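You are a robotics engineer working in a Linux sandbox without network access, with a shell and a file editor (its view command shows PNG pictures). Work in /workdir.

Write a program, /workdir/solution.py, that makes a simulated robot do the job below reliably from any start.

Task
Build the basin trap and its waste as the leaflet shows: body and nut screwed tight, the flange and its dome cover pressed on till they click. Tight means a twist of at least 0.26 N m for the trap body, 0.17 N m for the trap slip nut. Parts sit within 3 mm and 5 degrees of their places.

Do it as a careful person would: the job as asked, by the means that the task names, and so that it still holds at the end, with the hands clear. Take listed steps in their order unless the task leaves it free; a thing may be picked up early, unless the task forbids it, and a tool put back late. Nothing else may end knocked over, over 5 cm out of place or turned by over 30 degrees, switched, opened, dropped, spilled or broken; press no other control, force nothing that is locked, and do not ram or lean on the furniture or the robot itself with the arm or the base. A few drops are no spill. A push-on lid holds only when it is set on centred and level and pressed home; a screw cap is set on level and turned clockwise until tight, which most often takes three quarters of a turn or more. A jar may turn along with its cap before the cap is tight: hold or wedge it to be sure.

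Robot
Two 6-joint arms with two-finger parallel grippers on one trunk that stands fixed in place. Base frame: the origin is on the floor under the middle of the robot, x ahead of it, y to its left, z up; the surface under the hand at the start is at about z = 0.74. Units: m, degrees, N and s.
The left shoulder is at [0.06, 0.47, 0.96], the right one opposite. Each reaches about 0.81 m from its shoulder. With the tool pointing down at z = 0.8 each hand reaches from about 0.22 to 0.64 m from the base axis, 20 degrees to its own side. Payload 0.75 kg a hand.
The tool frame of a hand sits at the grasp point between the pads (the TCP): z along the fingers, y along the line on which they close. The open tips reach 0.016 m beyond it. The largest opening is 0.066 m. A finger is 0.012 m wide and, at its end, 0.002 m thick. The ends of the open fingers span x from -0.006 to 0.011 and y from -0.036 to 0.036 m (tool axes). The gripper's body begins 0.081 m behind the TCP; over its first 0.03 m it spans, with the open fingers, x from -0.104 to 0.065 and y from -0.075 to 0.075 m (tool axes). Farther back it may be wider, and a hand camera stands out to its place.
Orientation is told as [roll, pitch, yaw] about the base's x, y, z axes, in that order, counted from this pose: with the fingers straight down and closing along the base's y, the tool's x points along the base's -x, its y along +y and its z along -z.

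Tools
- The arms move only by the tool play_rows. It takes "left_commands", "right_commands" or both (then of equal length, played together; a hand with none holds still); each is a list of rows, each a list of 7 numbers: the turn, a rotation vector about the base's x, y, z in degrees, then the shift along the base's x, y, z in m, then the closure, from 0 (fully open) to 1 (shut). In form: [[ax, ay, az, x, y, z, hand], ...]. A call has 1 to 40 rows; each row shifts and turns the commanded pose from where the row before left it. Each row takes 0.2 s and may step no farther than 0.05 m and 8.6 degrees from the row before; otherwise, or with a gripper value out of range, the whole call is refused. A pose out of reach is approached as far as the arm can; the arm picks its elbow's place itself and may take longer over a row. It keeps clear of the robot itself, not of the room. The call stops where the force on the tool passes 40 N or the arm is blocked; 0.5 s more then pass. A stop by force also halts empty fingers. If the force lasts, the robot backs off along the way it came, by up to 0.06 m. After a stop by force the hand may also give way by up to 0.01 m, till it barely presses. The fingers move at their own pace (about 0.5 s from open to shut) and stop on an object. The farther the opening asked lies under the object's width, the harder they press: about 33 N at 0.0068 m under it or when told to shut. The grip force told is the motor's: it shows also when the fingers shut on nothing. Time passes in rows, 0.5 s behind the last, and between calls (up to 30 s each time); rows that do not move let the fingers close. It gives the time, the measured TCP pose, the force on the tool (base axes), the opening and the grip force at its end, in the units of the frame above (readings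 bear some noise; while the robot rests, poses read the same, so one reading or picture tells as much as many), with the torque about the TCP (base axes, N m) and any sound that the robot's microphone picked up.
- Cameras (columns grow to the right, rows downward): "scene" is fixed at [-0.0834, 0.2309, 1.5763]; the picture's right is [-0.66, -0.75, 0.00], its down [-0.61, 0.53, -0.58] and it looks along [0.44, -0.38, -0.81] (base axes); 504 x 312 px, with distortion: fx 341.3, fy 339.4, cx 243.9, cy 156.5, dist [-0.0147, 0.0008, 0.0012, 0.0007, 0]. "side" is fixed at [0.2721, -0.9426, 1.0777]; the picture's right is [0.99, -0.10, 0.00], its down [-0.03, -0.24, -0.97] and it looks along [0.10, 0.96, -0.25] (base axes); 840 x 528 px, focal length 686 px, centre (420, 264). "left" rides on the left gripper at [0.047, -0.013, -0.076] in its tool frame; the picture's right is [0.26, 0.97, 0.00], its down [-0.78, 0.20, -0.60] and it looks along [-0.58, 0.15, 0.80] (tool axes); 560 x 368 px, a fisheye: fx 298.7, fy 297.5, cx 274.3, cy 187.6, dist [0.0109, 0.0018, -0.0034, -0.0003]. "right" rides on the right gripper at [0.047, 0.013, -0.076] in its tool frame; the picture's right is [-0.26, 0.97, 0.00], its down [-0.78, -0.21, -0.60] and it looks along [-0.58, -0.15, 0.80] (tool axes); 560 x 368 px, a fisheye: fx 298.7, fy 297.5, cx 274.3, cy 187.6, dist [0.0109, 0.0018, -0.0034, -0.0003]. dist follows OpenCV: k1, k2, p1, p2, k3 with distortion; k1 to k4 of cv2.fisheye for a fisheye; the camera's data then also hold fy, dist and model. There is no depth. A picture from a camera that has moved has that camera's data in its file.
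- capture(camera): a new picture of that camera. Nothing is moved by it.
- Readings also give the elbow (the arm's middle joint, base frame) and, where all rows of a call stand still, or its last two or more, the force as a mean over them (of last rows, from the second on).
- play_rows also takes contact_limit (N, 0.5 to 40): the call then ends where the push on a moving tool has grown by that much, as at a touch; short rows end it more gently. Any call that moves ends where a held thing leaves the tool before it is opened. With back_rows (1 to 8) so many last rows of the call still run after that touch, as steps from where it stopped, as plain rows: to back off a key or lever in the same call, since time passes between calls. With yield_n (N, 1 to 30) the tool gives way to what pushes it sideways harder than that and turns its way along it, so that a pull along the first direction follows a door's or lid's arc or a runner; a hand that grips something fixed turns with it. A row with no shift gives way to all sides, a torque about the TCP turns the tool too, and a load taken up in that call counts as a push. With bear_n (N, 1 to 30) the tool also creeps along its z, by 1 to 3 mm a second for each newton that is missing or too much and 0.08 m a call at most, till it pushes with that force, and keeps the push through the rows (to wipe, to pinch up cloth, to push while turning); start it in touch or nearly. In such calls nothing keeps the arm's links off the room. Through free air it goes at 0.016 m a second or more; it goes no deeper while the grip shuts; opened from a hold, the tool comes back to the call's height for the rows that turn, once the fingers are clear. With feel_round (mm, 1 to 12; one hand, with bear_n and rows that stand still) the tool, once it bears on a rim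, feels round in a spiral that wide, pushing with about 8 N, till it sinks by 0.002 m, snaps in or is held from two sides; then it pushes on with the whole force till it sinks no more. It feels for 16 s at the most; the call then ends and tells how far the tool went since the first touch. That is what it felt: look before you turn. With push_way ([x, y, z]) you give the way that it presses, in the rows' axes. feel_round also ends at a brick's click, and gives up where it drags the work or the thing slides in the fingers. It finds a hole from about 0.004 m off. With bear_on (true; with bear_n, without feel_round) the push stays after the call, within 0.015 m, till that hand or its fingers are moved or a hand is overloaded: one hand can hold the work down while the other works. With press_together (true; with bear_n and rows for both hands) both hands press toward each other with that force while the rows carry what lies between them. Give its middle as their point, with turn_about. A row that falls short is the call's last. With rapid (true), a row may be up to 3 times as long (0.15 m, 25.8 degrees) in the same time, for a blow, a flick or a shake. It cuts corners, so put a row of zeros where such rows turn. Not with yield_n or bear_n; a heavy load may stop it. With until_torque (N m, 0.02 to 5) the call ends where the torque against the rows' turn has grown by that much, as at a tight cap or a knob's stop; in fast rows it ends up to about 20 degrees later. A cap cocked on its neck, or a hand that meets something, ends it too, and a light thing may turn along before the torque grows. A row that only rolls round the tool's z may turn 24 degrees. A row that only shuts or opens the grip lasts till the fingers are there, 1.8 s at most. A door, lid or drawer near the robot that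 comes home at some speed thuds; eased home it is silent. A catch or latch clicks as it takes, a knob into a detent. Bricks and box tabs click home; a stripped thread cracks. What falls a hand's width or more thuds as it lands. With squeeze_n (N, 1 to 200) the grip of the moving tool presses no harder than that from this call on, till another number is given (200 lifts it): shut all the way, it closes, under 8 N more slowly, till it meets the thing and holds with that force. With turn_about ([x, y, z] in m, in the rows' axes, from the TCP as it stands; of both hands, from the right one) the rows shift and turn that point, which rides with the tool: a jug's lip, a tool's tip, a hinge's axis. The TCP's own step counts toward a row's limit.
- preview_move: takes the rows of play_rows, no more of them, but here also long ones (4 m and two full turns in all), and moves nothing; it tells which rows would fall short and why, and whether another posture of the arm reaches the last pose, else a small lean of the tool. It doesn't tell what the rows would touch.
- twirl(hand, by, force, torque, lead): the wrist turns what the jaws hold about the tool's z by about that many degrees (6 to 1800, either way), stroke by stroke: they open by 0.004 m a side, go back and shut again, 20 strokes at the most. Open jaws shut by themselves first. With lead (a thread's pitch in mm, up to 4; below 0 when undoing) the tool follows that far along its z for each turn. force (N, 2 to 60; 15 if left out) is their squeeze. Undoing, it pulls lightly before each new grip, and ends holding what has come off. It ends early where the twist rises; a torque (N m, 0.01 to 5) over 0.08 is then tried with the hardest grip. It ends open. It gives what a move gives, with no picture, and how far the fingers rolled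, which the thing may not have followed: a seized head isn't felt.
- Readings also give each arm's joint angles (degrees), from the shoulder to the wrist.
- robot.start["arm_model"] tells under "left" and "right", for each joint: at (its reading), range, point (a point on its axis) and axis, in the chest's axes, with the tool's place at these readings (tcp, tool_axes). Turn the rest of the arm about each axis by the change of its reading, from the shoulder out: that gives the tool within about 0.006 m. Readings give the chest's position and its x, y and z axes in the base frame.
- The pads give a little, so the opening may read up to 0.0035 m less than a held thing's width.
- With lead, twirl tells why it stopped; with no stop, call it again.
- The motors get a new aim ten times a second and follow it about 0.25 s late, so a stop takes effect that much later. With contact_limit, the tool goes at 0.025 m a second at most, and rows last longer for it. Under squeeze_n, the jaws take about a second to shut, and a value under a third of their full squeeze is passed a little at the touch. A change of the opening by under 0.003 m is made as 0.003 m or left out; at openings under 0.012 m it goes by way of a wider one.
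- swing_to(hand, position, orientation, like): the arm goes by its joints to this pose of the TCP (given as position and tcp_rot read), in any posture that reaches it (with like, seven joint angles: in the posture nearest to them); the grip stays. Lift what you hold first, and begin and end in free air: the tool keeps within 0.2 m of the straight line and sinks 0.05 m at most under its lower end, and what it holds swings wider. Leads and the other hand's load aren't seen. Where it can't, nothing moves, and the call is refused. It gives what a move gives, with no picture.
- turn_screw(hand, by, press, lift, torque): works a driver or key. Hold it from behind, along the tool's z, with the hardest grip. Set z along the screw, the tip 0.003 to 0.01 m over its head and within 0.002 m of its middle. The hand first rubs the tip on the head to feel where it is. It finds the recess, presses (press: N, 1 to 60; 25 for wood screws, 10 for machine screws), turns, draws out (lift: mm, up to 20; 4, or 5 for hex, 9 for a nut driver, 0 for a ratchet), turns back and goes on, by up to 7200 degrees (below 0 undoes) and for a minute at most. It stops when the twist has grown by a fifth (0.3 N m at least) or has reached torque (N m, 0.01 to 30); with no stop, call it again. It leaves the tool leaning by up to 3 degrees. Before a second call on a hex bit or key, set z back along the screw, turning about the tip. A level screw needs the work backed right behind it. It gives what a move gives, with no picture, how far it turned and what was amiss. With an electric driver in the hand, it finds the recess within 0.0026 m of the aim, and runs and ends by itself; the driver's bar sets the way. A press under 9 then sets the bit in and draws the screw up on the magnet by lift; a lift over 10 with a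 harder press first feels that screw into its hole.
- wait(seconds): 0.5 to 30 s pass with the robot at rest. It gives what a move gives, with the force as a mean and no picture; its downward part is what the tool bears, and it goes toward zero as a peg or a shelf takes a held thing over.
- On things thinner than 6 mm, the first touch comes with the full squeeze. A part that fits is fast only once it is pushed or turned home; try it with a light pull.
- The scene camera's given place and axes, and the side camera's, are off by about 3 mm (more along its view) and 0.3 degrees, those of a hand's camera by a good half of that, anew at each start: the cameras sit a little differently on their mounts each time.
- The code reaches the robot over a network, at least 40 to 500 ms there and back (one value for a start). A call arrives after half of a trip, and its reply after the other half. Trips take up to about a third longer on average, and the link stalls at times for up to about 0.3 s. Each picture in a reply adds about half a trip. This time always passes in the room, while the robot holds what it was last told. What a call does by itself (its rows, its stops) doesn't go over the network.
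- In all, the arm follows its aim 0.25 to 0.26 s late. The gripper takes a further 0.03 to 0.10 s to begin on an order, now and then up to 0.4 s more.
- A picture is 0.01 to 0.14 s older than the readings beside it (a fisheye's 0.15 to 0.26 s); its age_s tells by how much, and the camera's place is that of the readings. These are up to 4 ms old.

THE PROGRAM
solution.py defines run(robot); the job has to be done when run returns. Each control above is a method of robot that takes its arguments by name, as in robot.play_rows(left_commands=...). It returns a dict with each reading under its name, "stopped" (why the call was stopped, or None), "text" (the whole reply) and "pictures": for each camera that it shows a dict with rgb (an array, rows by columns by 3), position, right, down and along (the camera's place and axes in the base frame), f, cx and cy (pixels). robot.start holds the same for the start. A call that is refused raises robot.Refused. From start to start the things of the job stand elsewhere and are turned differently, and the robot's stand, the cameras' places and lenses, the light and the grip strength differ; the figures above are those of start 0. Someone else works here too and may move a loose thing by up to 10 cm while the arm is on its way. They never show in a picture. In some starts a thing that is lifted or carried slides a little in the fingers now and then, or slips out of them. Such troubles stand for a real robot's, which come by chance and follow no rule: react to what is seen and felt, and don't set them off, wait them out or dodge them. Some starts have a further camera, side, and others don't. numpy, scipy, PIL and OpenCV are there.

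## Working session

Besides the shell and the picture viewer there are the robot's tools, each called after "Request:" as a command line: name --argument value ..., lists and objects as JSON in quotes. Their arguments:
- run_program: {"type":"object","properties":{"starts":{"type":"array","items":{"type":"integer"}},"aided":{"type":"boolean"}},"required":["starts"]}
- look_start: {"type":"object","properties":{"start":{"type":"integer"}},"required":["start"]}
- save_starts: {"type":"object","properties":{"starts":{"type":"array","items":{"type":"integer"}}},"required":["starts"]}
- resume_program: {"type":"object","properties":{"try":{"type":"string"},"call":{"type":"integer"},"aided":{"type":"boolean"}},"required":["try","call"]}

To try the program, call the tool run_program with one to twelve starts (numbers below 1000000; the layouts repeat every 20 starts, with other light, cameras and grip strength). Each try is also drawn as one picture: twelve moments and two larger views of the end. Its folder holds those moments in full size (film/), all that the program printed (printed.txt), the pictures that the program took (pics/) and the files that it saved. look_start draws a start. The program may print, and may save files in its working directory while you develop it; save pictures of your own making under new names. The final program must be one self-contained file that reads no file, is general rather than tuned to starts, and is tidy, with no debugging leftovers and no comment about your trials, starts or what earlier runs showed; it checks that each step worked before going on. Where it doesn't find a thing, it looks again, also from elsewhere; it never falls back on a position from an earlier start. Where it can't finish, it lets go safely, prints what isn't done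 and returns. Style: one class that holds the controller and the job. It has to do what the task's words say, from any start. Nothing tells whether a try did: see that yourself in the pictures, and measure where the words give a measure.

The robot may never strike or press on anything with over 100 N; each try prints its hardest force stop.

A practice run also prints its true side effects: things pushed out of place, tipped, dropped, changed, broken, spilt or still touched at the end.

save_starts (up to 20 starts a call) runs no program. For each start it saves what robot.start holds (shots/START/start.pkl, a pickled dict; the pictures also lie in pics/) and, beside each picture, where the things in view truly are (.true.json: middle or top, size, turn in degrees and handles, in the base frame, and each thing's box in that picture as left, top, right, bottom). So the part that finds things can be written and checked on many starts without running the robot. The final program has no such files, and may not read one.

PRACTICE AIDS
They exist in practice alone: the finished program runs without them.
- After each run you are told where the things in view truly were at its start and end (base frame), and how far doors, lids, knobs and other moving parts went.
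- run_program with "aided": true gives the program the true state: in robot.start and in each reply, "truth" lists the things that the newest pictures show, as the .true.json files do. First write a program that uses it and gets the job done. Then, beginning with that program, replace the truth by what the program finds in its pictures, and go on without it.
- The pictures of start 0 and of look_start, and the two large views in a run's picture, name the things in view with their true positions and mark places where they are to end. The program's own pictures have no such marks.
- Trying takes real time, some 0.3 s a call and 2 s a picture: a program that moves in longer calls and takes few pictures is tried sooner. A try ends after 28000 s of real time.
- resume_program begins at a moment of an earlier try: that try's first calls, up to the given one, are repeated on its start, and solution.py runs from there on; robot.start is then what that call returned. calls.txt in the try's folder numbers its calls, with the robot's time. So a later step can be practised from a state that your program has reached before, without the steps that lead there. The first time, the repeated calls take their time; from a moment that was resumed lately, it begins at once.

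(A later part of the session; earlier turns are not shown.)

```bash
cd /workdir && cat src/p_handling.py
```

```text
    # -------------------------------------------------------------- taking and putting

    def plan(self, part, places, most_slant, rise, wound=False):
        """The easiest way to take a part and bring it to one of some (cost, pose); None if there is none."""
        plans, name = [], part.name
        gap, but = opening_for(part), [part] * (name in WALL)
        for arm, slant, side in product(self.arms, range(-most_slant, most_slant + 1, 10),
                                        (-1, 1) if name in WALL else (0,)):
            tools = [off_floor(part.pose @ grasp(part, around, slant, side)) for around in range(0, 360, 15)]
            take = self.easiest(arm, [(25 * abs(tool[2, 1]), tool) for tool in tools if tool[2, 2] < -0.2],
                                gap, 0.02, but)
            if take:
                take.grasp = inverse(part.pose) @ take.tool
                put = self.easiest(arm, [(cost, off_floor(place @ take.grasp)) for cost, place in places],
                                   gap, rise, [part, *self.stack * (name in WALL)], wound)
                if put:
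                    take.stretched = min(q[2] for q in put.near) < JOINT_LOW[2] + 12
                    plans.append((take.cost + put.cost + abs(slant) * (0.6 if name in WALL else 0.2), take))
        return min(plans, key=lambda plan: plan[0])[1] if plans else None

    def pick(self, part, take):
        """Take a part as planned and lift it. Tell whether that was done: the plan may not suit
        the part as it is seen from near."""
        arm, how = take.arm, part.how
        hovers = [self.joints(arm, backed(take.tool, distance), take.near[0]) for distance in (0.06, 0.045)]
        self.travel(arm, next(q for q in [*hovers, take.near[1]] if q is not None))
        self.set_grip(arm, FULL_GAP)
        shot = self.look(arm)
        if not self.refit(part, [shot], 7):
            raise Setback("the %s is not where it was" % part.name)
        q = self.joints(arm, part.pose @ take.grasp)
        if q is None or self.margins(arm, q, opening_for(part), [part] * (part.name in WALL)).min() < -2 * MM:
            return False
        stands_out = part.height - how.grip if take.grasp[2, 2] < 0 else how.grip
        tips_clear = min(stands_out + how.depth + 6 * MM + 0.02 * np.hypot(*take.grasp[:2, 2]), 0.03)
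        self.settle(arm, backed(part.pose @ take.grasp, tips_clear), MM, 2)
        if not self.refit(part, [self.look(arm), shot][:1 + (part.pose[2, 2] < 0.999)], 3):
            raise Setback("the %s has been moved" % part.name)
        self.set_grip(arm, opening_for(part))
        self.settle(arm, part.pose @ take.grasp, 0.7 * MM, 4)
        self.close_on(arm, part)
        arm.held, arm.hold, arm.source = part, inverse(self.tool(arm)) @ part.pose, self.tool(arm)
        arm.hold[1, 3] += (inverse(take.grasp) - arm.hold)[1] @ [0, 0, how.grip, 1]
        lift = self.way_up(arm, arm.q, 0.025) or [take.near[2]]
        arm.over_source = lift[-1]
        self.steer(arm, lift)
        self.check_hold(arm, self.look(arm))
        return True

    def close_on(self, arm, part):
        self.set_grip(arm, 0, part.how.squeeze)
        self.play(arm, [arm.aim] * 3)
        if not grips(arm, part):
            raise Setback("the fingers did not close on the %s as they should" % part.name)

    def let_go(self, arm, gap, distance=0.03):
        """Open the fingers where they are, and draw them back."""
        self.ease(arm)
        arm.held = None
        self.set_grip(arm, gap)
        self.draw_back(arm, distance)

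    def draw_back(self, arm, distance):
        self.steer(arm, self.way_up(arm, arm.q, 0, distance) or self.way_up(arm, arm.q, 0, distance / 2) or [arm.q])

    def bring(self, arm, places, rise, wound=False):
        """Take the held part to that far over the easiest of some (cost, pose); return that pose."""
        part = arm.held
        put = self.easiest(arm, [(cost, off_floor(place @ inverse(arm.hold))) for cost, place in places],
                           opening_for(part), rise, self.stack * (part.name in WALL), wound)
        if put is None:
            raise Setback("the %s cannot be brought to its place as it is held" % part.name)
        self.travel(arm, put.near[2])
        return put.tool @ arm.hold

    def tool_for(self, arm, foot, axis=Z):
        """The tool's pose that puts the held part's foot at a point, with its axis along a way."""
        rotation = (self.tool(arm) @ arm.hold)[:3, :3]
        return pose(foot, turn_onto(rotation[:, 2], axis) @ rotation) @ inverse(arm.hold)

    def set_down(self, arm, places):
        """Put the held part on the board, in the easiest of some (cost, pose)."""
        part, place = arm.held, self.bring(arm, places, 0.02)
        self.check_hold(arm, self.look(arm))
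        goal = self.tool_for(arm, place[:3, 3], place[:3, 2])
        self.settle(arm, shifted(goal, Z * 0.006), MM, 2)
        self.lower(arm, shifted(goal, -Z * 1.5 * MM), 3)
        self.let_go(arm, opening_for(part))
        self.set_grip(arm, FULL_GAP)
        if not self.refit(part, [self.look(arm)], 4):
            raise Setback("the %s did not stay where it was put" % part.name)

    def board_spots(self, margin):
        spots = FIELD[::3, ::3, 0].reshape(-1, 3) * [1, 1, 0]
        return spots[beyond_board(spots) < -margin]

    def reaches(self, spots):
        """How far spots lie from each shoulder, as seen from above."""
        return np.array([np.linalg.norm((spots - self.shoulder(arm))[:, :2], axis=1) for arm in self.arms])

    def off_platform(self, spots):
        return off_platform(carry(inverse(base_pose(HANDS[0], self.arms[0].errors)), spots))

    def free_spots(self, part, radius, suits=lambda spot: True):
        """For each hand a few empty spots of the board, away from the site and within easy reach, as (cost, spot)."""
        spots, chosen = self.board_spots(min(radius, 0.03) + 0.008), []
        others = self.parts_but(part) + self.fixtures
        room = np.min([distance_to(spots + Z * height, others) for height in (0.003, 0.03)], 0) - radius
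        crowding = 500 * np.maximum(0.04 - room, 0) + 500 * np.maximum(0.07 - self.off_platform(spots), 0)
        crowding[(room < 0.01) | (np.linalg.norm(spots - self.site, axis=1) < radius + 0.085)] = np.inf
        for reach in self.reaches(spots):
            costs, own = crowding + 300 * np.maximum(reach - 0.47, 0), []
            while len(own) < 4 and costs.min() < 80:
                cost, spot = costs.min(), spots[costs.argmin()]
                costs[np.linalg.norm(spots - spot, axis=1) < 0.05] = np.inf
                own += [(cost, spot)] if suits(spot) else []
            chosen += own
        return chosen

    def upright_places(self, part, *suits):
        radius = np.linalg.norm(part.skin[:, :2], axis=1).max()
        spots = self.free_spots(part, min(radius, 0.04), *suits)
        return [(cost, place) for cost, spot in spots for place in all_round(spot)
                if self.room(carry(shifted(place, Z * 0.01), part.skin), part).min() > 0.007]

    def lying_places(self, part):
        """Places for a part to lie with its top toward a shoulder, best ones from where it can be stood up."""
        rotation, rolls, places, upright = part.pose[:3, :3], [0], [], self.upright_places(part)
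        if abs(rotation[2, 2]) > 0.5:
            rotation, rolls = turn(X * LYING.get(part.name, 90)), range(0, 360, 30 if len(part.pieces) == 1 else 360)
        for (cost, spot), swing in product(self.free_spots(part, part.height / 2), range(-90, 91, 30)):
            homeward = min((self.shoulder(arm) - spot for arm in self.arms), key=np.linalg.norm)
            yaw = bearing(homeward) - bearing(rotation[:, 2]) + swing
            place = shifted(rested(part, turn(Z * yaw) @ rotation), spot)
            if self.room(carry(shifted(place, Z * 0.01), part.skin), part).min() > 0.005:
                cost += abs(swing) / 3 + 100 * (self.plan(new_part(part.name, place), upright, 120, 0.02) is None)
                places += [(cost, place @ pose(rotation=turn(Z * roll))) for roll in rolls]
        return places

    def restage(self, part, suits=lambda spot: True):
        """Stand a part upright on a free spot, best on one that suits what is to come. If no hand can,
        lay it so that one can next time. The pipe may have either end up. Tell whether a way was found."""
        self.park_both()
        usual, upturned = part.how, part.pose[2, 2] < -0.7
        holds = [(usual, 120)] * (not upturned) + [(BY_THE_FOOT.get(part.name, usual), 160)]
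        wishes = (lambda part: self.upright_places(part, suits), self.upright_places, self.lying_places)
        ends = [part.pose] + [part.pose @ pose(Z * part.height, turn(X * 180))] * (part.name == "pipe")
        for (part.how, most_slant), places_for, part.pose in product(holds, wishes, ends):
            places = places_for(part)
            take = self.plan(part, places, most_slant, 0.02)
            if take:
                if self.pick(part, take):
                    self.set_down(take.arm, places)
                break
        part.how = usual
        return take is not None

    def make_room(self, part):
        """Move away one of the loose parts that crowd a part; tell whether a way was found."""
        skin = carry(part.pose, part.skin)
        crowd = [(distance_to(skin, [other]).min(), other.name) for other in self.parts_but(part, *self.stack)
                 if other.height > 0.01]
        return any(self.restage(self.parts[name], lambda spot: distance_to(spot[None], [part])[0] > 0.1)
                   for distance, name in sorted(crowd) if distance < 0.06)

    def fetch(self, part, places, rise, wound=False):
        """Take a part so that it can go to one of some places; return the arm. Move it first if need be,
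        or if the arm would have no length to spare for the part's turning in the fingers."""
        def suits(spot):
            take = self.plan(new_part(part.name, pose(spot)), places, RECIPES[part.name].slant, rise, wound)
            return take and not take.stretched

        for attempt in range(6):
            self.park_both()
            take = self.plan(part, places, part.how.slant, rise, wound)
            if take and take.stretched and attempt < 2 and self.restage(part, suits):
                continue
            if take:
                if self.pick(part, take):
                    return take.arm
            elif not (self.restage(part, suits) or self.make_room(part)):
                break
        raise Setback("found no way to take the %s" % part.name)
```

```bash
cd /workdir && cat src/o_stock.py
```

```text
    # -------------------------------------------------------------- keeping track of the parts

    def view(self, arm, *wish):
        """Go to a viewpoint and look; a list of that one shot, or of none if there is no such place."""
        q = self.viewpoint(arm, *wish)
        if q is None:
            return []
        self.travel(arm, q)
        return [self.look(arm)]

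    def look_round(self, spots):
        """Shots of some spots by both hands, from above the height of anything that lies about,
        and clear of wherever the present step's part may sit on the stack."""
        shots, self.unknown_height, fixtures = [], 0.115, self.fixtures
        if self.offered and self.offered not in self.done:
            how = RECIPES[self.offered]
            self.fixtures = fixtures + [new_part(self.offered, pose(self.on_axis(at))) for at in (how.seat, how.meets)]
        try:
            for arm in self.arms:
                for point, swing in spots(MIRROR[arm.name]):
                    swing += self.chance.uniform(-25, 25)
                    shots += self.view(arm, point, 0.27, 10, bearing(point - self.shoulder(arm)) + swing)
                self.park(arm)
        finally:
            self.unknown_height, self.fixtures = 0.0, fixtures
        return shots

    def take_stock(self, shots=()):
        """Find every part anew. Where one is in doubt, look at its likeliest places again.
        A bare bowl counts as loose, since it may have been moved off its site."""
        shots = [*shots, *self.look_round(
            lambda side: [(np.array([x, side * y, 0]), side * swing) for x, y, swing in OVERVIEW])]
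        if self.stack:
            self.stack = [part for part in self.stack if part.name in self.done]
            self.parts = {part.name: part for part in self.stack}
            self.square_up()
            self.search_stack(shots, 5, 0.02)
        doubts = self.find_loose_parts(shots)
        if doubts:
            shots += self.look_round(lambda side: [(point, swing) for point in doubts for swing in (-45, 45)
                                                   if side * point[1] < 0.1])
            self.find_loose_parts(shots)
        if self.offered and self.offered not in self.done:
            self.find_offered_part()
        if len(self.stack) == 1:
            self.stack, self.done, self.offered = [], [], None

    def find_offered_part(self):
        """Unless the present step's part plainly lies loose, look for it on the stack from near."""
        loose, seat = self.parts.get(self.step), RECIPES[self.step].seat
        if loose and loose.worth > 0.2 and self.step not in self.clicked:
            return
        part = self.parts[self.step] = new_part(self.step, pose(self.on_axis(seat + 0.01)))
        target, shots = self.on_axis(seat + part.height), []
        for arm in self.arms:
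            shots += self.view(arm, target, 0.18, 40, bearing(target - self.shoulder(arm)))
            self.park(arm)
        self.find_stack(shots)
        if self.step == "body":
            find_spout(part, shots, self.parts_but(part))
        if self.step in self.clicked:
            self.stack.append(part)
        elif not self.find_on_stack(part, shots, 0.15 if loose and loose.worth > 0.15 else 0):
            del self.parts[self.step]
            self.parts.update({self.step: loose} if loose else {})

    def find_loose_parts(self, shots):
        """Look for each part that is not built in, first where it last was and then everywhere;
        return the places that are in doubt."""
        hull, vacant = hull_of(shots, self.leaflet)
        self.parts, doubts = {part.name: part for part in self.stack}, []
        for everywhere, name in product((False, True), sorted(SEARCH_ORDER, key=lambda name: name == self.offered)):
            if name in self.parts:
                continue
            part, found, filled = new_part(name), self.parts_but(), hull[..., HUES.get(name, GREY)]
            last = [self.known[name]] if name in self.known and name != self.offered else []
            guesses = [known.pose for known in last]
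            if everywhere:
                free = vacant & (distance_to(FIELD[:, :, 3].reshape(-1, 3), found).reshape(vacant.shape) > 0.008)
                guesses += (guess_by_spot if name in COMPACT else guess_by_shape)(part, filled, free)
            part.worth = find_part(part, guesses, shots, filled, found, self.leaflet)
            if part.worth > 0.15 and (everywhere or np.linalg.norm(middle_of(part) - middle_of(*last)) < 4 * MM):
                self.parts[name] = self.known[name] = part
            elif everywhere:
                doubts += map(middle_of, last + [part] * bool(part.worth))
                self.parts.update({name: part} if part.worth > 0.1 else {})
        return doubts

    def refit(self, part, shots, shift):
        """Fit a loose part anew within some millimetres of its known place; tell whether it is there.
        Seen from its end, a lying part hardly shows how it is turned, so what is known of that counts."""
        others, known = self.parts_but(part), part.pose
        seek(part, shots, others, sliding(part, shift, 8), 22)
        trials = [(come_to_rest(part, shots, others), part.pose)]
        if abs(known[2, 2]) < 0.9:
            part.pose = known
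            seek(part, shots, others, play_of(part, [shift, shift, 2], [0, 0, 0]), 22)
            polish([(part, tumbling(part, 2, 1))], shots, others)
            trials.append((agreement(part, shots, others) + 0.07, part.pose))
        part.pose = max(trials, key=lambda trial: trial[0])[1]
        return is_seen(part, shots, others)

    def hold_freedom(self, arm, scale):
        """How a held part may lie in the fingers: a pinched ring droops, any part pivots on the pads."""
        part, tool = arm.held, self.tool(arm)
        pivot = carry(tool, [PAD_MIDDLE, 0, TIP - part.how.depth])
        turns = [6 * scale if part.name in WALL else 1.5, 4 * scale, 3 * (part.name == "body")]
        return play_of(part, [2 * scale, 1, 2 * scale], turns, tool[:3, :3], pivot)

    def check_hold(self, arm, shot):
        """See how the held part lies in the fingers now."""
        part, trials = arm.held, []
        if not grips(arm, part):
            raise Setback("the %s is not in the hand as it should be" % part.name)
        for scale in (1, 2.5, 6):
            part.pose = shot.tool @ arm.hold
            seek(part, [shot], [], self.hold_freedom(arm, scale), int(10 + 8 * scale))
            seek(part, [shot], [], self.hold_freedom(arm, 0.7), 10)
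            polish([(part, self.hold_freedom(arm, 0.7))], [shot], [])
            trials.append((agreement(part, [shot], []) - 0.012 * scale, part.pose))
        part.pose = max(trials, key=lambda trial: trial[0])[1]
        arm.hold = inverse(shot.tool) @ part.pose

    def find_stack(self, shots, shift=3):
        """Fit the stack as one within some millimetres of its known place, as the first shot has it.
        The other shots are made to agree with that."""
        whole, others = joined(self.stack), self.parts_but(*self.stack)
        twist = 6 * ("body" in [part.name for part in self.stack])
        for share in (1, 0.3):
            seek(whole, shots, others, play_of(whole, [shift * share] * 2 + [0], [0, 0, twist * share]), 8 + 2 * shift)
        polish([(whole, play_of(whole, [2, 2, 0], [0, 0, twist / 3]))], shots, others, MM)
        move_along(self.stack, whole.pose)
        return agreement(whole, shots, others)

    def search_stack(self, shots, steps, pitch):
        """Find the stack and its spout within so many steps of its known place, or raise a setback."""
        whole, trials = joined(self.stack), []
        start, body = whole.pose, self.parts.get("body")
        for x, y in product(np.arange(-steps, steps + 1) * pitch, repeat=2):
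            whole.pose = shifted(start, [x, y, 0])
            near = shots if len(shots) < 4 else nearest_shots(shots, whole.pose[:3, 3], 4)
            score = seek(whole, near, [], play_of(whole, [0.55 * pitch / MM] * 2 + [0], [0, 0, 0]), 18)
            trials.append((score + 0.02 * (x == y == 0), whole.pose, near))
        _, whole.pose, near = max(trials, key=lambda trial: trial[0])
        move_along(self.stack, whole.pose)
        if any(part is body for part in self.stack):
            find_spout(body, near, self.parts_but(body))
        if self.find_stack(near) < 0.05:
            raise Setback("the stack is not to be seen")

    def square_up(self):
        """Think of the built parts as being home, on the bowl's axis."""
        foot = self.stack[0].pose[:3, 3] * [1, 1, 0]
        for part in self.stack:
            if part.name in self.done:
                part.pose = pose(foot + Z * part.how.seat, turn(Z * bearing(part.pose[:3, 0])))

    def on_axis(self, height):
        """The point at that height on the axis of the part that the present step's part goes onto."""
        base = self.parts[RECIPES[self.step].onto].pose
        return carry(base, Z * (height - base[2, 3]) / base[2, 2])

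    def stack_top(self):
        return max(part.pose[2, 3] + part.height for part in self.stack)

    def find_on_stack(self, part, shots, least=0.0):
        """Look along the stack for a part that fits at least so well. If it is there, count it to the stack;
        tell whether it is."""
        self.stack = [other for other in self.stack if other is not part]
        how, trials, others = part.how, [], self.parts_but(part)
        rotation = turn(Z * bearing(part.pose[:3, 0]))
        for height in np.arange(how.seat, max(how.meets, how.freed) + 4 * MM, 3 * MM):
            part.pose = pose(self.on_axis(height), rotation)
            seek(part, shots, others, play_of(part, [1.5, 1.5, 2], [4, 4, 15 * (part.name == "body")]), 12)
            polish([(part, tumbling(part, 1, 3))], shots, others)
            trials.append((agreement(part, shots, others), part.pose))
        for worth, part.pose in sorted(trials, key=lambda trial: -trial[0])[:4]:
            if worth > least and is_seen(part, shots, others):
                self.stack.append(part)
                return True
        return False

    def watch(self, arm, height):
        """Have the other hand look at the stack at that height, across this hand's own view."""
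        watcher, target = self.other(arm), self.stack[0].pose[:3, 3] + Z * height
        return self.view(watcher, target, 0.16, 50, bearing(self.tool(arm)[:3, 1]), True)

    def height_over_seat(self, part, shots):
        """How far a part on the stack is from home, its lean counted in."""
        if not self.find_on_stack(part, shots):
            raise Setback("the %s is not on the stack" % part.name)
        rim = carry(part.pose, circle(12) * part.pieces[0].tubes[0, 1])
        return (rim[:, 2].max() + part.pose[2, 3]) / 2 - part.how.seat

    def inspect(self, arm, part):
        """See with both hands where a part has got to on the stack; return how far it is from home."""
        shots = [self.look(arm), *self.watch(arm, part.how.seat + part.height)]
        self.stack = [other for other in self.stack if other is not part]
        self.find_stack(shots)
        return self.height_over_seat(part, shots)
```

```bash
cd /workdir && cat src/f_finding.py src/g_recipes.py
```

```text
# ------------------------------------------------------------------ finding things on the table

GREY, BLACK, RED, BLUE, YELLOW, WOOD, CHROME = range(7)
HUES = {"seal": BLACK, "washer": RED, "ring": BLUE, "basket": YELLOW, "flange": CHROME, "dome": CHROME}
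# How far a part's axis is tipped when it lies on its side.
LYING = {"bowl": 90, "body": 94, "pipe": 90, "nut": 90, "flange": 78, "basket": 100}
# How far the body is tipped when it leans on its spout.
PROPPED = 38
COMPACT = ("flange", "dome", "basket")
SEARCH_ORDER = ("washer", "ring", "body", "bowl", "nut", "pipe", "basket", "seal", "flange", "dome")
CELL = 0.004
FIELD = np.stack(np.meshgrid(np.arange(-0.28, 0.34, CELL), np.arange(-0.54, 0.54, CELL),
                             np.arange(0.002, 0.116, CELL), indexing="ij"), -1)


def tints(image):
    """Red and blue against green, and brightness, all as logarithms."""
    red, green, blue = np.moveaxis(np.log(image + 8), -1, 0)
    return np.stack([red - green, blue - green, green], -1)


def white_balance(shots):
    """What tints a camera gives to a middle grey, judged by the board and the table."""
    spots = FIELD[::3, ::3, 0]
    colours = np.vstack([sample(shot.image, project(shot, spots)) for shot in shots])
    out = np.vstack([beyond_board(spots)] * len(shots))
    teal = np.median(tints(colours[is_teal(colours) & (out < 0)]), 0)
    wood = np.median(tints(colours[is_wood(colours) & (out > 0.01) & (out < 0.12)]), 0)
    return (teal + wood) / 2 + [0.11, 0.12, 0]


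def hues_of(shot):
    """How much each pixel looks like each hue, from 0 to 1."""
    red, blue, light = np.moveaxis(tints(shot.image) - shot.balance, -1, 0)

    def above(value, limit, width):
        return np.clip(0.5 + (value - limit) / width, 0, 1)

    plain = above(red, -0.2, 0.1) * above(-red, -0.3, 0.1)
    pale = plain * above(blue, -0.17, 0.08) * above(-blue, -0.2, 0.1)
    black = above(-light, 0.55, 0.4) * above(-abs(red), -0.3, 0.1)
    busy = cv2.GaussianBlur(abs(light - cv2.GaussianBlur(light, (0, 0), 3)), (0, 0), 2)
    chrome = np.maximum(above(busy, 0.045, 0.06) * above(red, -0.2, 0.15), pale) * (1 - black)
    return np.stack([pale, black, above(red - abs(blue), 0.3, 0.3), above(blue, 0.2, 0.15), above(-blue, 0.7, 0.3),
                     plain * above(-blue, 0.17, 0.08), chrome], -1).astype(np.float32)


def hues_at(points, shots):
    """The mean hues that the shots show at a table of points."""
    sums = np.zeros((*points.shape[:2], CHROME + 2), np.float32)
    for shot in shots:
        hues = np.dstack([hues_of(shot), np.ones_like(shot.free)]) * shot.free[..., None]
        for first in range(0, len(points), 20):
            sums[first:first + 20] += sample(hues, project(shot, points[first:first + 20]))
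    return sums[..., :-1] / (sums[..., -1:] + 0.3)


def find_leaflet(shots):
    """Pose of the middle of the leaflet's foot: paper lies inside its outline, wood before and beside it."""
    slope = np.array([0.5, 0, 0.866])
    rims = [(Y * y, slope, -X) for y in np.linspace(-0.2, 0.2, 9)]
    rims += [(side * 0.21 * Y + slope * up, -side * Y, side * Y) for side in (-1, 1) for up in (0.01, 0.03, 0.06)]
    paper, bare = (np.array([rim[0] + TABLE * Z + reach * rim[way] for rim in rims for reach in (0.005, 0.02)])
                   for way in (1, 2))
    rng, best = np.random.default_rng(0), np.array([0.22, 0, 0])
    for scale in (1, 0.3, 0.1):
        tries = best + scale * rng.uniform(-1, 1, (1000, 3)) * [0.07, 0.25, 14]
        poses = [pose([x, y, 0], turn(Z * yaw)) for x, y, yaw in tries]
        grey = hues_at(np.array([carry(place, np.vstack([paper, bare])) for place in poses]), shots)[..., GREY]
        choice = np.argmax(grey[:, :len(paper)].mean(1) - grey[:, len(paper):].mean(1))
        best = tries[choice]
    return poses[choice]


def rested(part, rotation):
    """The pose in which a part so turned rests on the level zero, with its middle over the origin."""
    middle = rotation[:, 2] * part.height / 2
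    return pose([-middle[0], -middle[1], -(part.skin @ rotation[2]).min()], rotation)


def stances(part):
    """The poses in which a part may stand, on its foot or on its head, lean or lie."""
    spouted = len(part.pieces) > 1
    yaws = [turn(Z * yaw) for yaw in range(0, 360, 15)]
    rotations = yaws[:1] + [turn(X * 180)] * (part.name in ("bowl", "nut", "flange"))
    if spouted:
        rotations = [yaw @ turn(Y * tip) for tip in (0, PROPPED) for yaw in yaws]
    if part.name in LYING:
        tips = [LYING[part.name], -LYING[part.name]][:1 + spouted]
        rotations += [yaw @ turn(X * tip) for tip in tips for yaw in yaws]
    if part.name in COMPACT:
        rotations += [yaw @ turn(X * 16) for yaw in yaws[::3]]
    poses = [rested(part, rotation) for rotation in rotations]
    return poses + [shifted(poses[0], Z * RAILS)] * int(part.height < 0.01)


def hull_of(shots, leaflet):
    """The hues that all shots agree on in each cell over the table, and where a thing may lie."""
    points = FIELD + Z * floor_under(FIELD)[..., None]
    hull = hues_at(points.reshape(len(points), -1, 3), shots).reshape(*points.shape[:3], -1)**2
    ground = points[:, :, 0]
    top = (hull[:, :, 0, WOOD] > 0.4) | (beyond_board(ground) < 0.02)
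    labels = cv2.connectedComponents(cv2.erode(top.astype(np.uint8), np.ones((3, 3))))[1]
    table = labels == np.median(labels[beyond_board(ground) < 0])
    outline = cv2.convexHull(cv2.findNonZero(table.astype(np.uint8)))
    table = cv2.erode(cv2.fillConvexPoly(np.zeros(table.shape, np.uint8), outline, 1), np.ones((9, 9))) > 0
    views = sum(sample(shot.free, project(shot, ground)) * (np.linalg.norm(ground - shot.camera[:3, 3], axis=-1) < 0.6)
                for shot in shots)
    seen = views > (beyond_board(ground) > 0.06)
    return hull, table & seen & (off_leaflet(ground.reshape(-1, 3), leaflet).reshape(table.shape) > 0.01)


def filling(part):
    """Points in a part's walls, and points a little outside it, in its own frame."""
    cloud = np.random.default_rng(0).uniform(part.skin.min(0) - 0.01, part.skin.max(0) + 0.01, (6000, 3))
    depth = distance_to(cloud, [new_part(part.name, shape=part.pieces)])
    return cloud[solid(cloud, part)][:120], cloud[(depth > 0.004) & (depth < 0.009)][:120]


def guess_by_shape(part, filled, vacant):
    """The likeliest poses of a part: its hue fills it there, and ends round it."""
    cells = np.argwhere(vacant & (cv2.dilate(filled[..., 1:8].max(-1), np.ones((7, 7))) > 0.25))
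    strides, values, poses = np.array([filled[0].size, filled.shape[2], 1]), filled.ravel(), stances(part)
    scores, fillings = np.zeros((len(poses), len(cells))), filling(part)
    for row, place in zip(scores, poses):
        for points, weight in zip(fillings, (1, -0.6)):
            steps = np.rint((carry(place, points) - FIELD[0, 0, 0] * Z) / CELL).astype(int)
            steps = steps[(steps[:, 2] >= 0) & (steps[:, 2] < filled.shape[2])]
            row += weight * values.take((cells @ strides[:2])[:, None] + steps @ strides, mode="clip").mean(1)
    found, marks = [], np.array([place[:3, :3] @ [0.5 * (len(part.pieces) > 1), 0, 1] for place in poses])
    spots = FIELD[cells[:, 0], cells[:, 1], 0] * [1, 1, 0]
    while len(found) < 18 and scores.max(initial=0) > 0.06:
        row, cell = np.unravel_index(scores.argmax(), scores.shape)
        found.append(shifted(poses[row], spots[cell] + Z * floor_under(spots[cell])))
        near = np.linalg.norm(spots - spots[cell], axis=1) < (0.035 if part.height > 0.01 else 0.01)
        scores[np.ix_(np.linalg.norm(marks - marks[row], axis=1) < 0.6, near)] = -1
        scores[abs(marks[:, 2] - marks[row, 2]) < 0.5] -= 0.05 * near
    return found


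def guess_by_spot(part, filled, vacant):
    """Every stance of a part at each of the spots where its hue is thickest. Chrome may show
    its outline only, so rings are filled in, and then lines are wiped out."""
    layer = filled[..., 1:int(part.height / CELL)].mean(-1)
    radius = part.pieces[0].tubes[:, 1].max() / CELL
    for operation, size in ((cv2.MORPH_CLOSE, 1.4), (cv2.MORPH_OPEN, 1.2)):
        disc = cv2.getStructuringElement(cv2.MORPH_ELLIPSE, (int(size * radius) | 1,) * 2)
        layer = cv2.morphologyEx(layer, operation, disc)
    blur = 0.65 * part.pieces[0].tubes[0, 1] / CELL
    heap = cv2.GaussianBlur(layer, (0, 0), blur) - cv2.GaussianBlur(layer, (0, 0), 2.5 * blur)
    peaks = vacant & (heap == cv2.dilate(heap, np.ones((7, 7))))
    peaks &= heap > 0.2 * heap[peaks].max(initial=0.01)
    spots = FIELD[:, :, 0][peaks][np.argsort(-heap[peaks])[:5]] * [1, 1, 0]
    return [shifted(place, spot + Z * floor_under(spot)) for spot in spots for place in stances(part)]


def sliding(part, shift, twist):
    """Freedom to slide about on the table and to turn there."""
    round_and_upright = len(part.pieces) == 1 and abs(part.pose[2, 2]) > 0.999
    return play_of(part, [shift, shift, 0], [0, 0, 0 if round_and_upright else twist])


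def tumbling(part, shift, tip):
    """Freedom to shift and to tip any way."""
    return play_of(part, [shift] * 3, [tip, tip, tip * (len(part.pieces) > 1)], part.pose[:3, :3])


def rests(part):
    """How a nearly upright part may rest where it is: level on the board, the rails or the table,
    or leaning over the board's edge."""
    middle, radius = middle_of(part) * [1, 1, 0], part.pieces[0].tubes[0, 1]
    out, outward = slopes(beyond_board, middle, [MM] * 3)
    out, level = out - BOARD_RIM, turn_onto(part.pose[:3, 2], Z) @ part.pose[:3, :3]
    foot_out = out - part.height / 8
    lean = np.degrees(np.arcsin(-TABLE / (radius + np.clip(foot_out, 0, radius))))
    options = [(out < 0.004, level, 0), (out < 0 and part.height < 0.01, level, RAILS),
               (out > radius - 0.006, level, TABLE),
               (-0.006 < foot_out < radius + 0.006, turn(np.cross(Z, outward) * lean) @ level, TABLE)]
    return [shifted(rested(part, rotation), middle + Z * height) for possible, rotation, height in options if possible]


def come_to_rest(part, shots, others):
    """Fit a loose part freely, then as it may rest there, which is likelier; return the best fit's worth."""
    seek(part, shots, others, tumbling(part, 2, 8), 12)
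    propped = part.name == "body" and abs(angle(part.pose[:3, 2], Z) - PROPPED) < 17
    if propped:
        find_spout(part, shots, others)
    polish([(part, tumbling(part, 2, 5))], shots, others)
    upright = angle(part.pose[:3, 2], Z) < 45 and not propped
    trials = [(agreement(part, shots, others) - upright * (0.12 if part.name == "dome" else 0.05), part.pose)]
    for part.pose in rests(part) * upright:
        seek(part, shots, others, sliding(part, 6, 3), 14)
        polish([(part, play_of(part, [2, 2, 0.5], [0, 0, 3 * (part.name == "body")]))], shots, others)
        trials.append((agreement(part, shots, others), part.pose))
    worth, part.pose = max(trials, key=lambda trial: trial[0])
    return worth


def nearest_shots(shots, point, count=6):
    """The nearest of the shots that have a point in view."""
    showing = [shot for shot in shots if sample(shot.free, project(shot, point[None, None])).any()]
    return sorted(showing, key=lambda shot: np.linalg.norm(shot.camera[:3, 3] - point))[:count]


def agreement(part, shots, others):
    """How much better the part's edges lie on seen edges than they would by chance."""
    return seek(part, shots, others, sliding(part, 0.01, 0.01), 8)


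def find_spout(body, shots, others):
    """Turn the body about its axis to where its spout is seen best."""
    start, trials = body.pose, []
    for yaw in range(0, 360, 15):
        body.pose = start @ pose(rotation=turn(Z * yaw))
        score = seek(body, shots, others, play_of(body, [1, 1, 3], [0, 0, 9], start[:3, :3]), 14)
        trials.append((score + 0.01 * (yaw == 0), body.pose))
    body.pose = pose(start[:3, 3], max(trials, key=lambda trial: trial[0])[1][:3, :3])


def is_seen(part, shots, others):
    """Whether the shots show a part's edges, and its colour if it has one, where it is thought to be."""
    hue, shares = HUES.get(part.name, CHROME), []
    points = carry(part.pose, filling(part)[0])
    for shot in shots * (hue != CHROME):
        pixels = project(shot, points[None])
        shown = (sample(shot.free, pixels)[0] > 0) & ~hidden(points, shot.camera[:3, 3], others)
        shares.extend(sample(hues_of(shot), pixels)[0, shown, hue])
    return agreement(part, shots, others) > 0.05 and (len(shares) < 10 or np.mean(shares) > 0.25)


def find_part(part, guesses, shots, filled, others, leaflet):
    """Fit a part from some guessed poses and leave it at the best; return what that fit is worth."""
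    trials, results = [], [(0.0, part.pose)]
    for part.pose in guesses:
        near = nearest_shots(shots, middle_of(part))
        trials.append((seek(part, near, others, sliding(part, 10, 14), 16), part.pose, near))
    for _, part.pose, near in sorted(trials, key=lambda trial: -trial[0])[:7]:
        seek(part, near, others, tumbling(part, 4, 14), 12)
        worth, inside = come_to_rest(part, near, others), carry(part.pose, filling(part)[0])
        cells = np.rint((inside - FIELD[0, 0, 0] - np.outer(floor_under(inside), Z)) / CELL).astype(int)
        hue = filled[tuple(np.clip(cells, 0, np.array(filled.shape) - 1).T)].mean()
        overlap = np.mean(np.minimum(distance_to(inside, others), off_leaflet(inside, leaflet)) < -2 * MM)
        stray = max(beyond_board(middle_of(part)) - 0.1, 0)
        worth += 0.1 * hue + 0.02 * max(part.pose[2, 2], -0.5) - 0.5 * overlap - 0.3 * stray
        results.append((worth * (1 if len(near) > 1 else 0.7), part.pose))
    worth, part.pose = max(results, key=lambda result: result[0])
    return worth


# ------------------------------------------------------------------ how each part is handled

def recipe(onto, squeeze, slant, *millimetres):
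    names = ("grip", "depth", "width", "meets", "freed", "seat")
    return SimpleNamespace(onto=onto, squeeze=squeeze, slant=slant, **dict(zip(names, np.array(millimetres) * MM)))


# In the leaflet's order: the part that it goes onto, the squeeze (N), the most that the hand may
# slant against its axis; in mm the height of the grip on it, how far the tips reach past that and
# its width there; then the height of its foot where it meets the stack, is let go and is home.
RECIPES = {
    "bowl": recipe(None, 200, 40, 28, 8, 56.4, 0, 0, 0),
    "seal": recipe("bowl", 15, 10, 2, 2.5, 3.9, 51, 51.5, 36),
    "body": recipe("bowl", 200, 0, 76, 6, 40.6, 50, 48.5, 40),
    "pipe": recipe("body", 25, 30, 92, 6, 32, 122, 67, 66),
    "washer": recipe("pipe", 15, 20, 5, 2, 3.8, 171, 168, 122),
    "ring": recipe("pipe", 12, 20, 1.5, 3, 40.6, 171, 160, 129),
    "nut": recipe("pipe", 200, 20, 14, 6, 51, 150, 142, 112),
    "flange": recipe("pipe", 25, 20, 44.5, 7.5, 58.4, 171, 157, 155),
    "basket": recipe("flange", 15, 30, 31, 5, 11.6, 201, 180, 177),
    "dome": recipe("basket", 20, 20, 4.5, 3.5, 51.8, 215, 208.5, 207),
}
# Where their usual grip is out of reach, these are moved by their foot.
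BY_THE_FOOT = {"body": recipe(None, 200, 0, 8, 6, 58.4), "nut": recipe(None, 25, 0, 6, 5, 51),
               "flange": recipe(None, 25, 0, 10, 6, 37.6)}
# The soft rings are pinched by their wall, at this radius, so that they stay round.
WALL = {"seal": 26.6 * MM, "washer": 18.1 * MM}
# The twist (N m) at which a thread is tight, and the threads' pitch.
TIGHT, PITCH = {"body": 0.26, "nut": 0.17}, 3 * MM
CLICKING = ("flange", "dome")
# The opening with which the fingertips push a part home.
PUSH_GAP = {"seal": 51.5 * MM, "pipe": 27.5 * MM, "washer": 34.5 * MM, "ring": 34.5 * MM,
            "flange": 44 * MM, "basket": 0.0, "dome": 0.0}
FULL_GAP, TIP, PAD_MIDDLE = 66 * MM, 16 * MM, 3.5 * MM


def slanted(around, slant):
    """Axes of a tool that comes down a part's axis, slanted about the line on which it closes."""
    return turn(Z * around) @ turn(Y * slant) @ FINGERS_DOWN


def grasp(part, around, slant=0, side=0):
    """The tool's pose in a part's frame. A threaded part is held on the axis of the wrist."""
    axes = slanted(around, slant)
    held_at = [0 if part.name in TIGHT else PAD_MIDDLE, side * WALL.get(part.name, 0), TIP - part.how.depth]
    return pose(Z * part.how.grip - axes @ held_at, axes)


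def opening_for(part):
    return min(part.how.width + (9 if part.name in WALL else 16) * MM, FULL_GAP)


def grips(arm, part):
    """Whether the fingers stand as far apart as they do on this part; they and their pads give."""
    return 0.88 * part.how.width - 2.5 * MM < arm.gap < part.how.width + (1 if part.name in WALL else 3) * MM


def wrist_room(arm):
    """How much farther the wrist can turn clockwise."""
    return 160 - MIRROR[arm.name] * arm.q[5]


def backed(tool, distance):
    return shifted(tool, -tool[:3, 2] * distance)


def off_floor(tool):
    """The tool's pose, raised by a little if its fingertips would reach into what lies flat under a thin part."""
    tips = carry(tool, FINGER[0, [[1, 3, 0], [2, 3, 0]]])
    return shifted(tool, Z * np.clip(np.max(floor_under(tips) - tips[:, 2]), 0, 0.003))


def all_round(point, rotation=np.eye(3)):
    """A pose at a point, turned every way about the vertical."""
    return [pose(point, turn(Z * yaw) @ rotation) for yaw in range(0, 360, 15)]
```

```bash
cd /workdir && cat src/d_shapes.py src/e_fitting.py
```

```text
# ------------------------------------------------------------------ shapes

def lathe(tubes, rims=(), frame=np.eye(4)):
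    """A round piece, given in mm: tubes as (bore, radius, foot, top), visible rims as (radius, height)."""
    return SimpleNamespace(tubes=np.array(tubes) * MM, rims=np.reshape(rims, (-1, 2)) * MM, frame=frame)


# Each part's frame lies in the middle of its foot, with z up as the part is built in.
SHAPES = {
    "bowl": [lathe([(0, 28.2, 0, 4), (21.1, 28.2, 4, 36.5), (21.1, 24.5, 36.5, 50)],
                   [(21.1, 50), (24.6, 49.9), (28.1, 36.5), (27.9, 0.7)])],
    "seal": [lathe([(24.7, 28.6, 0, 4)], [(24.9, 3.8), (28.5, 3.4), (24.8, 0.5), (28.3, 0.4)])],
    "body": [lathe([(24.7, 29.2, 0, 15), (17.6, 25.9, 15, 64), (17.6, 23.3, 64, 67), (17.6, 20.3, 67, 82)],
                   [(17.6, 81.9), (20.5, 81.9), (20, 68.3), (29.1, 15), (29.2, 0.3), (24.7, 0)]),
             lathe([(14.5, 17.9, 18, 39), (15.2, 21.6, 39, 55.5)], [(21.1, 39), (20.4, 55.4), (15.2, 55.6)],
                   pose([0, 0, 0.042], turn(Y * 90)))],
    "pipe": [lathe([(13.7, 16, 0, 105)], [(13.7, 105), (16, 105), (13.7, 0), (16, 0)])],
    "washer": [lathe([(16.2, 19.3, 0, 3.5), (16.2, 20, 3.5, 7)], [(16.1, 7), (20.1, 6.8), (16.2, 0.3), (19, 0.2)])],
    "ring": [lathe([(16.3, 20.3, 0, 3)], [(16.3, 3), (20.3, 2.8), (16.3, 0), (20.3, 0.2)])],
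    "nut": [lathe([(21, 25.5, 0, 21), (16.4, 24.4, 21, 24)], [(16.4, 24), (24.2, 24), (25.5, 0), (21, 0)])],
    "flange": [lathe([(16.3, 18.8, 0, 20), (10.3, 17, 16.5, 22), (13.8, 20, 18, 43), (15.9, 29.2, 43, 46)],
                     [(28.4, 45.9), (16, 46), (13.8, 43.2), (29, 43.2), (13.8, 22), (10.3, 22), (10.3, 16.5),
                      (20.2, 18.3), (18.8, 0), (16.3, 0)])],
    "basket": [lathe([(0, 13, 0, 2), (11.6, 13, 2, 14), (0, 5.8, 2, 38)],
                     [(13, 0.6), (13, 14), (11.6, 14), (5.5, 38.1)])],
    "dome": [lathe([(0, 25.9, 0, 8.3), (0, 20, 8.3, 12), (0, 10, 12, 15)], [(25.9, 8.3), (25.8, 0)])],
    "nest": [lathe([(29.5, 37, 0, 9)], [(29.5, 9), (37, 9), (37, 0)])],
    "stub": [lathe([(0, 22, 0, 10)], [(22, 10), (22, 0)])],
    "peg": [lathe([(0, 12, 0, 18)], [(12, 18), (12, 0)])],
    "long rails": [lathe([(0, 3.5, -32, 32)], frame=pose([0, y, 0.0035], turn(Y * 90))) for y in (-0.0145, 0.0145)],
    "short rails": [lathe([(0, 3.5, -24, 24)], frame=pose([0, y, 0.0035], turn(Y * 90))) for y in (-0.0105, 0.0105)],
}


def circle(count):
    turns = np.linspace(0, 2 * np.pi, count, endpoint=False)
    return np.column_stack([np.cos(turns), np.sin(turns), 0 * turns])


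def pieces(parts):
    """Each round piece of some parts, with its pose."""
    return [(piece, part.pose @ piece.frame) for part in parts for piece in part.pieces]


def edges_of(part, eye, spacing):
    """Points on a part's rims and on the sides of its walls as seen from an eye, and their ways along."""
    points, ways = [], []
    for piece, frame in pieces([part]):
        own_points, own_ways = [], []
        for radius, height in piece.rims:
            spokes = circle(int(6.3 * radius / spacing) + 4)
            own_points.append(spokes * radius + Z * height)
            own_ways.append(np.cross(Z, spokes))
        toward = carry(inverse(frame), eye) * [1, 1, 0]
        for _, radius, foot, top in piece.tubes:
            share = min(radius / np.linalg.norm(toward), 1)
            heights = np.arange(foot + spacing / 2, top - spacing / 2, spacing / np.sqrt(1.05 - share**2))
            for side in (-1, 1):
                spoke = share * unit(toward) + side * np.sqrt(1 - share**2) * np.cross(Z, unit(toward))
                own_points.append(spoke * radius + np.outer(heights, Z))
                own_ways.append(np.outer(heights * 0 + 1, Z))
        points.append(carry(frame, np.vstack(own_points)))
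        ways.append(np.vstack(own_ways) @ frame[:3, :3].T)
    return np.vstack(points), np.vstack(ways)


def hidden(points, eye, parts, skin=0.7 * MM):
    """Which points these parts hide from an eye."""
    result = np.zeros(len(points), bool)
    for piece, frame in pieces(parts):
        start = carry(inverse(frame), points)
        way = carry(inverse(frame), eye) - start + 1e-9
        bore, radius, foot, top = piece.tubes.T[..., None]
        ends = np.clip(np.sort([(foot + skin / 2 - start[:, 2]) / way[:, 2],
                                (top - skin / 2 - start[:, 2]) / way[:, 2]], 0), 0, 1)
        nearest = np.clip(-np.sum(start[:, :2] * way[:, :2], 1) / np.sum(way[:, :2]**2, 1), *ends)
        off = np.linalg.norm(start[:, :2] + np.array([*ends, nearest])[..., None] * way[:, :2], axis=-1)
        result |= ((ends[1] > ends[0]) & (off[2] < radius - skin) & (off.max(0) > bore + skin)).any(0)
    return result


def distance_to(points, parts):
    """Signed distance of points from the nearest of some parts, their bores counted as filled."""
    result = np.full(len(points), 1.0)
    for piece, frame in pieces(parts):
        local = carry(inverse(frame), points)
        _, radius, foot, top = piece.tubes.T[..., None]
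        out = np.hypot(local[:, 0], local[:, 1]) - radius
        over = np.maximum(foot - local[:, 2], local[:, 2] - top)
        apart = np.hypot(np.maximum(out, 0), np.maximum(over, 0)) + np.minimum(np.maximum(out, over), 0)
        result = np.minimum(result, apart.min(0))
    return result


def solid(points, part):
    """Which points, told in a part's own frame, lie in its walls."""
    result = np.zeros(len(points), bool)
    for piece in part.pieces:
        x, y, z = carry(inverse(piece.frame), points).T
        bore, radius, foot, top = piece.tubes.T[..., None]
        result |= ((np.hypot(x, y) > bore) & (np.hypot(x, y) < radius) & (z > foot) & (z < top)).any(0)
    return result


def new_part(name, place=np.eye(4), shape=None):
    """A part's record: its pose, its round pieces, points all over its outside and how it is handled."""
    shape = shape or SHAPES[name]
    skin = [carry(piece.frame, circle(16) * radius + Z * height)
            for piece in shape for _, radius, foot, top in piece.tubes
            for height in np.linspace(foot, top, int((top - foot) / 0.02) + 2)]
    return SimpleNamespace(name=name, pose=place, pieces=shape, skin=np.vstack(skin),
                           height=shape[0].tubes[:, 3].max(), how=RECIPES.get(name))


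def joined(parts):
    """Several parts taken as one, in the frame of the first."""
    first = parts[0]
    return new_part(first.name, first.pose, [
        SimpleNamespace(tubes=piece.tubes, rims=piece.rims, frame=inverse(first.pose) @ frame)
        for piece, frame in pieces(parts)])


def move_along(parts, place):
    """Give the first of some parts a new pose, and take the others with it."""
    change = place @ np.linalg.inv(parts[0].pose)
    for part in parts:
        part.pose = change @ part.pose


def middle_of(part):
    return carry(part.pose, Z * part.height / 2)


def floor_under(points):
    """Height of the board or table under points."""
    return np.where(beyond_board(points) < 0.006, 0.0, TABLE)


def off_leaflet(points, leaflet):
    """Signed distance of points from the leaflet and its stand; the frame lies at its foot."""
    x, y, z = carry(inverse(leaflet), points).T
    return np.max([0.5 * (z - TABLE) - 0.866 * x, abs(y) - 0.215, z - 0.26], 0)


def off_platform(points):
    """Signed distance of points in the robot's frame from the slab that bears its arms."""
    return np.maximum(points[:, 0] - 0.215, points[:, 2] - 0.835)


# ------------------------------------------------------------------ the gripper

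# Cuts through a finger, in mm: z, from x, to x, and how far its inner and outer faces lie outside the gap.
FINGER = np.array([(16, -3, 10, 0, 2), (0, -8, 12, 1, 11), (-20, -17, 16, 2.5, 22), (-35, -23, 19, 3.5, 27),
                   (-45, -27, 25, 4, 29), (-52, -27, 26, 4.5, 29), (-72, -21, 17, 5, 28)]) * MM
# Its rail, motor, wrist and two cameras, as boxes between two corners.
HOUSING = np.array([[(-26, -77, -98), (18, 77, -72)], [(-42, -22, -135), (12, 22, -84)],
                    [(-42, -28, -215), (25, 28, -135)], [(-118, -32, -139), (-58, 32, -95)],
                    [(16, -24, -92), (65, 24, -70)]]) * MM


def finger_cuts(gap, side):
    """Corners of the cuts through one finger."""
    return np.stack([np.column_stack([FINGER[:, x], side * (gap / 2 + FINGER[:, y]), FINGER[:, 0]])
                     for x, y in ((1, 3), (2, 3), (2, 4), (1, 4))], 1)


def finger_mask(shot, tool, gap):
    """The pixels of a shot that a hand's fingers cover."""
    mask = np.zeros(shot.image.shape[:2], np.uint8)
    for side in (-1, 1):
        cuts = finger_cuts(gap, side)
        cuts = np.linspace(cuts, np.roll(cuts, 1, 1), 6).swapaxes(0, 1).reshape(len(cuts), -1, 3)
        pixels = project(shot, carry(tool, cuts)).astype(np.int32)
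        for pair in zip(pixels, pixels[1:]):
            cv2.fillConvexPoly(mask, cv2.convexHull(np.vstack(pair)), 1)
    return mask


def hand_cloud():
    """Points all over the shut hand, and for each the side to which it goes as the hand opens."""
    points, sides = [], []
    for side in (-1, 1):
        cuts = finger_cuts(0, side)
        cuts = np.linspace(cuts, np.roll(cuts, 1, 1), 3, endpoint=False)
        points.append(np.linspace(cuts[:, :-1], cuts[:, 1:], 3, endpoint=False).reshape(-1, 3))
        sides += [side] * len(points[-1])
    for low, high in HOUSING:
        grid = np.stack(np.meshgrid(*[np.linspace(a, b, int((b - a) / 0.025) + 2) for a, b in zip(low, high)]), -1)
        points.append(grid[((grid == low) | (grid == high)).any(-1)])
        sides += [0] * len(points[-1])
    return np.vstack(points), np.outer(sides, Y)


HAND_POINTS, HAND_SIDES = hand_cloud()
# Away from the fingertips the hand's shape is known less well, so it keeps more room there.
HAND_MARGIN = np.clip(-0.1 * HAND_POINTS[:, 2], 0, 0.008)


def hand_points(tool, gap):
    return carry(tool, HAND_POINTS + HAND_SIDES * gap / 2)


# ------------------------------------------------------------------ fitting shapes to pictures

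def prepare(shot, *other_hand):
    """Add to a shot the mask of the pixels that no finger covers, and the slopes of its colours."""
    fingers = finger_mask(shot, shot.tool, shot.gap)
    fingers |= (shot.image.max(-1) < 75) & (cv2.dilate(fingers, np.ones((17, 17))) > 0)
    if other_hand:
        fingers |= finger_mask(shot, *other_hand)
    shot.free = 1 - cv2.dilate(fingers, np.ones((7, 7)))
    shot.free[:2] = shot.free[-2:] = shot.free[:, :2] = shot.free[:, -2:] = 0
    shot.slopes = [cv2.Sobel(shot.image, -1, *order) * shot.free[..., None] / 8 for order in ((1, 0), (0, 1))]


def trace(part, shots, others, reach, spacing):
    """Edge strength across each visible edge point of a part, in half pixels up to the reach,
    and the pixels by which the point moves across for a nudge of the part."""
    strengths, motions = [np.zeros((0, 4 * reach + 1))], [np.zeros((0, 6))]
    for shot in shots:
        eye = shot.camera[:3, 3]
        points, ways = edges_of(part, eye, spacing * np.linalg.norm(eye - part.pose[:3, 3]) / shot.lens.focus[0])
        shown = (sample(shot.free, project(shot, points[None]))[0] > 0) & ~hidden(points, eye, [part, *others])
        if shown.sum() < 8:
            continue
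        points, ways = points[shown], ways[shown]
        pixels = project(shot, points)
        moved = (project(shot, points + 1e-4 * np.eye(3)[:, None]) - pixels) / 1e-4
        along = unit(np.einsum("nk,knp->np", ways, moved))
        across = along[:, ::-1] * [-1, 1]
        motion = np.sum(moved * across, -1).T
        motions.append(np.c_[motion, np.radians(np.cross(points - part.pose[:3, 3], motion))])
        probes = pixels[:, None] + np.arange(-reach, reach + 0.1, 0.5)[:, None] * across[:, None]
        by_x, by_y = (sample(slope, probes) for slope in shot.slopes)
        rise, stray = (np.linalg.norm(by_x * way[:, :1, None] + by_y * way[:, 1:, None], axis=-1)
                       for way in (across, along))
        strengths.append(np.maximum(rise - stray, 0))
    return np.vstack(strengths), np.vstack(motions)


def seek(part, shots, others, freedom, reach):
    """Try nudges within the freedom (a matrix of ranges) and take the one that lies on most edges."""
    strength, motion = trace(part, shots, others, reach, 7)
    if len(strength) < 12:
        return -1.0
    worth = (strength / (strength + 8)).astype(np.float32)
    worth -= cv2.blur(worth, (21, 1))
    worth[:, [0, -1]] = 0
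    rng, best = np.random.default_rng(0), np.zeros(freedom.shape[1])
    for scale, count in ((1, 900), (0.3, 300), (0.1, 200)):
        tries = best + scale * rng.uniform(-1, 1, (count, len(best))) * (np.arange(count) > 0)[:, None]
        at = np.clip(np.rint(2 * (reach + tries @ (motion @ freedom).T)), 0, 4 * reach).astype(int)
        scores = worth[np.arange(len(worth)), at].sum(1) / (len(worth) + 30) - 0.01 * np.mean(tries**2, 1)
        best = tries[scores.argmax()]
    part.pose = nudged(part.pose, freedom @ best)
    return scores.max()


def misses(part, shot, others, tolerance):
    """Pixels from a part's edges to the nearest seen ones, the weight of each, and its slopes."""
    strength, motion = trace(part, [shot], others, 4, 3)
    offsets = np.arange(-4, 4.1, 0.5)
    crest = (strength >= np.roll(strength, 1, 1)) & (strength >= np.roll(strength, -1, 1))
    choice = np.argmax(crest * strength / (strength + 15) * np.exp(-(offsets / tolerance)**2 / 4), 1)
    at, rise = peak(np.where(abs(np.arange(len(offsets)) - choice[:, None]) <= 1, strength, 0))
    miss = at / 2 - 4
    return miss, 0.5 * rise**2 / (rise**2 + 100) / (1 + (miss / tolerance)**2)**2, motion


def polish(fits, shots, others, drift=0.0):
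    """Draw the edges of some parts, given as (part, freedom), onto the nearest seen ones.
    The cameras after the first may be out of place by the drift."""
    parts = [part for part, _ in fits]
    starts, cameras = [part.pose for part in parts], [shot.camera for shot in shots]
    sizes = [freedom.shape[1] for _, freedom in fits] + [3] * len(shots)
    slots = np.split(np.arange(sum(sizes)), np.cumsum(sizes)[:-1])
    drifts, amount = drift * np.sign(np.arange(len(shots))), np.zeros(sum(sizes))
    for tolerance in (1.5, 1.0, 0.7, 0.6):
        normal, pull = 4 * np.eye(len(amount)), -4 * amount
        for ((part, freedom), own), (shot, spread, shared) in product(
                zip(fits, slots), zip(shots, drifts, slots[len(fits):])):
            miss, weight, motion = misses(part, shot, [*parts, *others], tolerance)
            slope = np.zeros((len(miss), len(amount)))
            slope[:, own], slope[:, shared] = motion @ freedom, -spread * motion[:, :3]
            normal += slope.T * weight @ slope
            pull += slope.T * weight @ miss
        amount += np.linalg.solve(normal, pull)
        for (part, freedom), start, own in zip(fits, starts, slots):
            part.pose = nudged(start, freedom @ amount[own])
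        for shot, camera, spread, shared in zip(shots, cameras, drifts, slots[len(fits):]):
            shot.camera = shifted(camera, spread * amount[shared])


def play_of(part, shifts, turns, axes=np.eye(3), centre=None):
    """Freedom to shift (mm) along some axes, and to turn about them through a centre."""
    lever = part.pose[:3, 3] - (middle_of(part) if centre is None else centre)
    columns = np.r_[np.c_[axes, np.radians(np.cross(axes.T, lever)).T], np.c_[0 * axes, axes]]
    ranges = np.r_[np.array(shifts) * MM, turns]
    return (columns * ranges)[:, ranges > 0]
```

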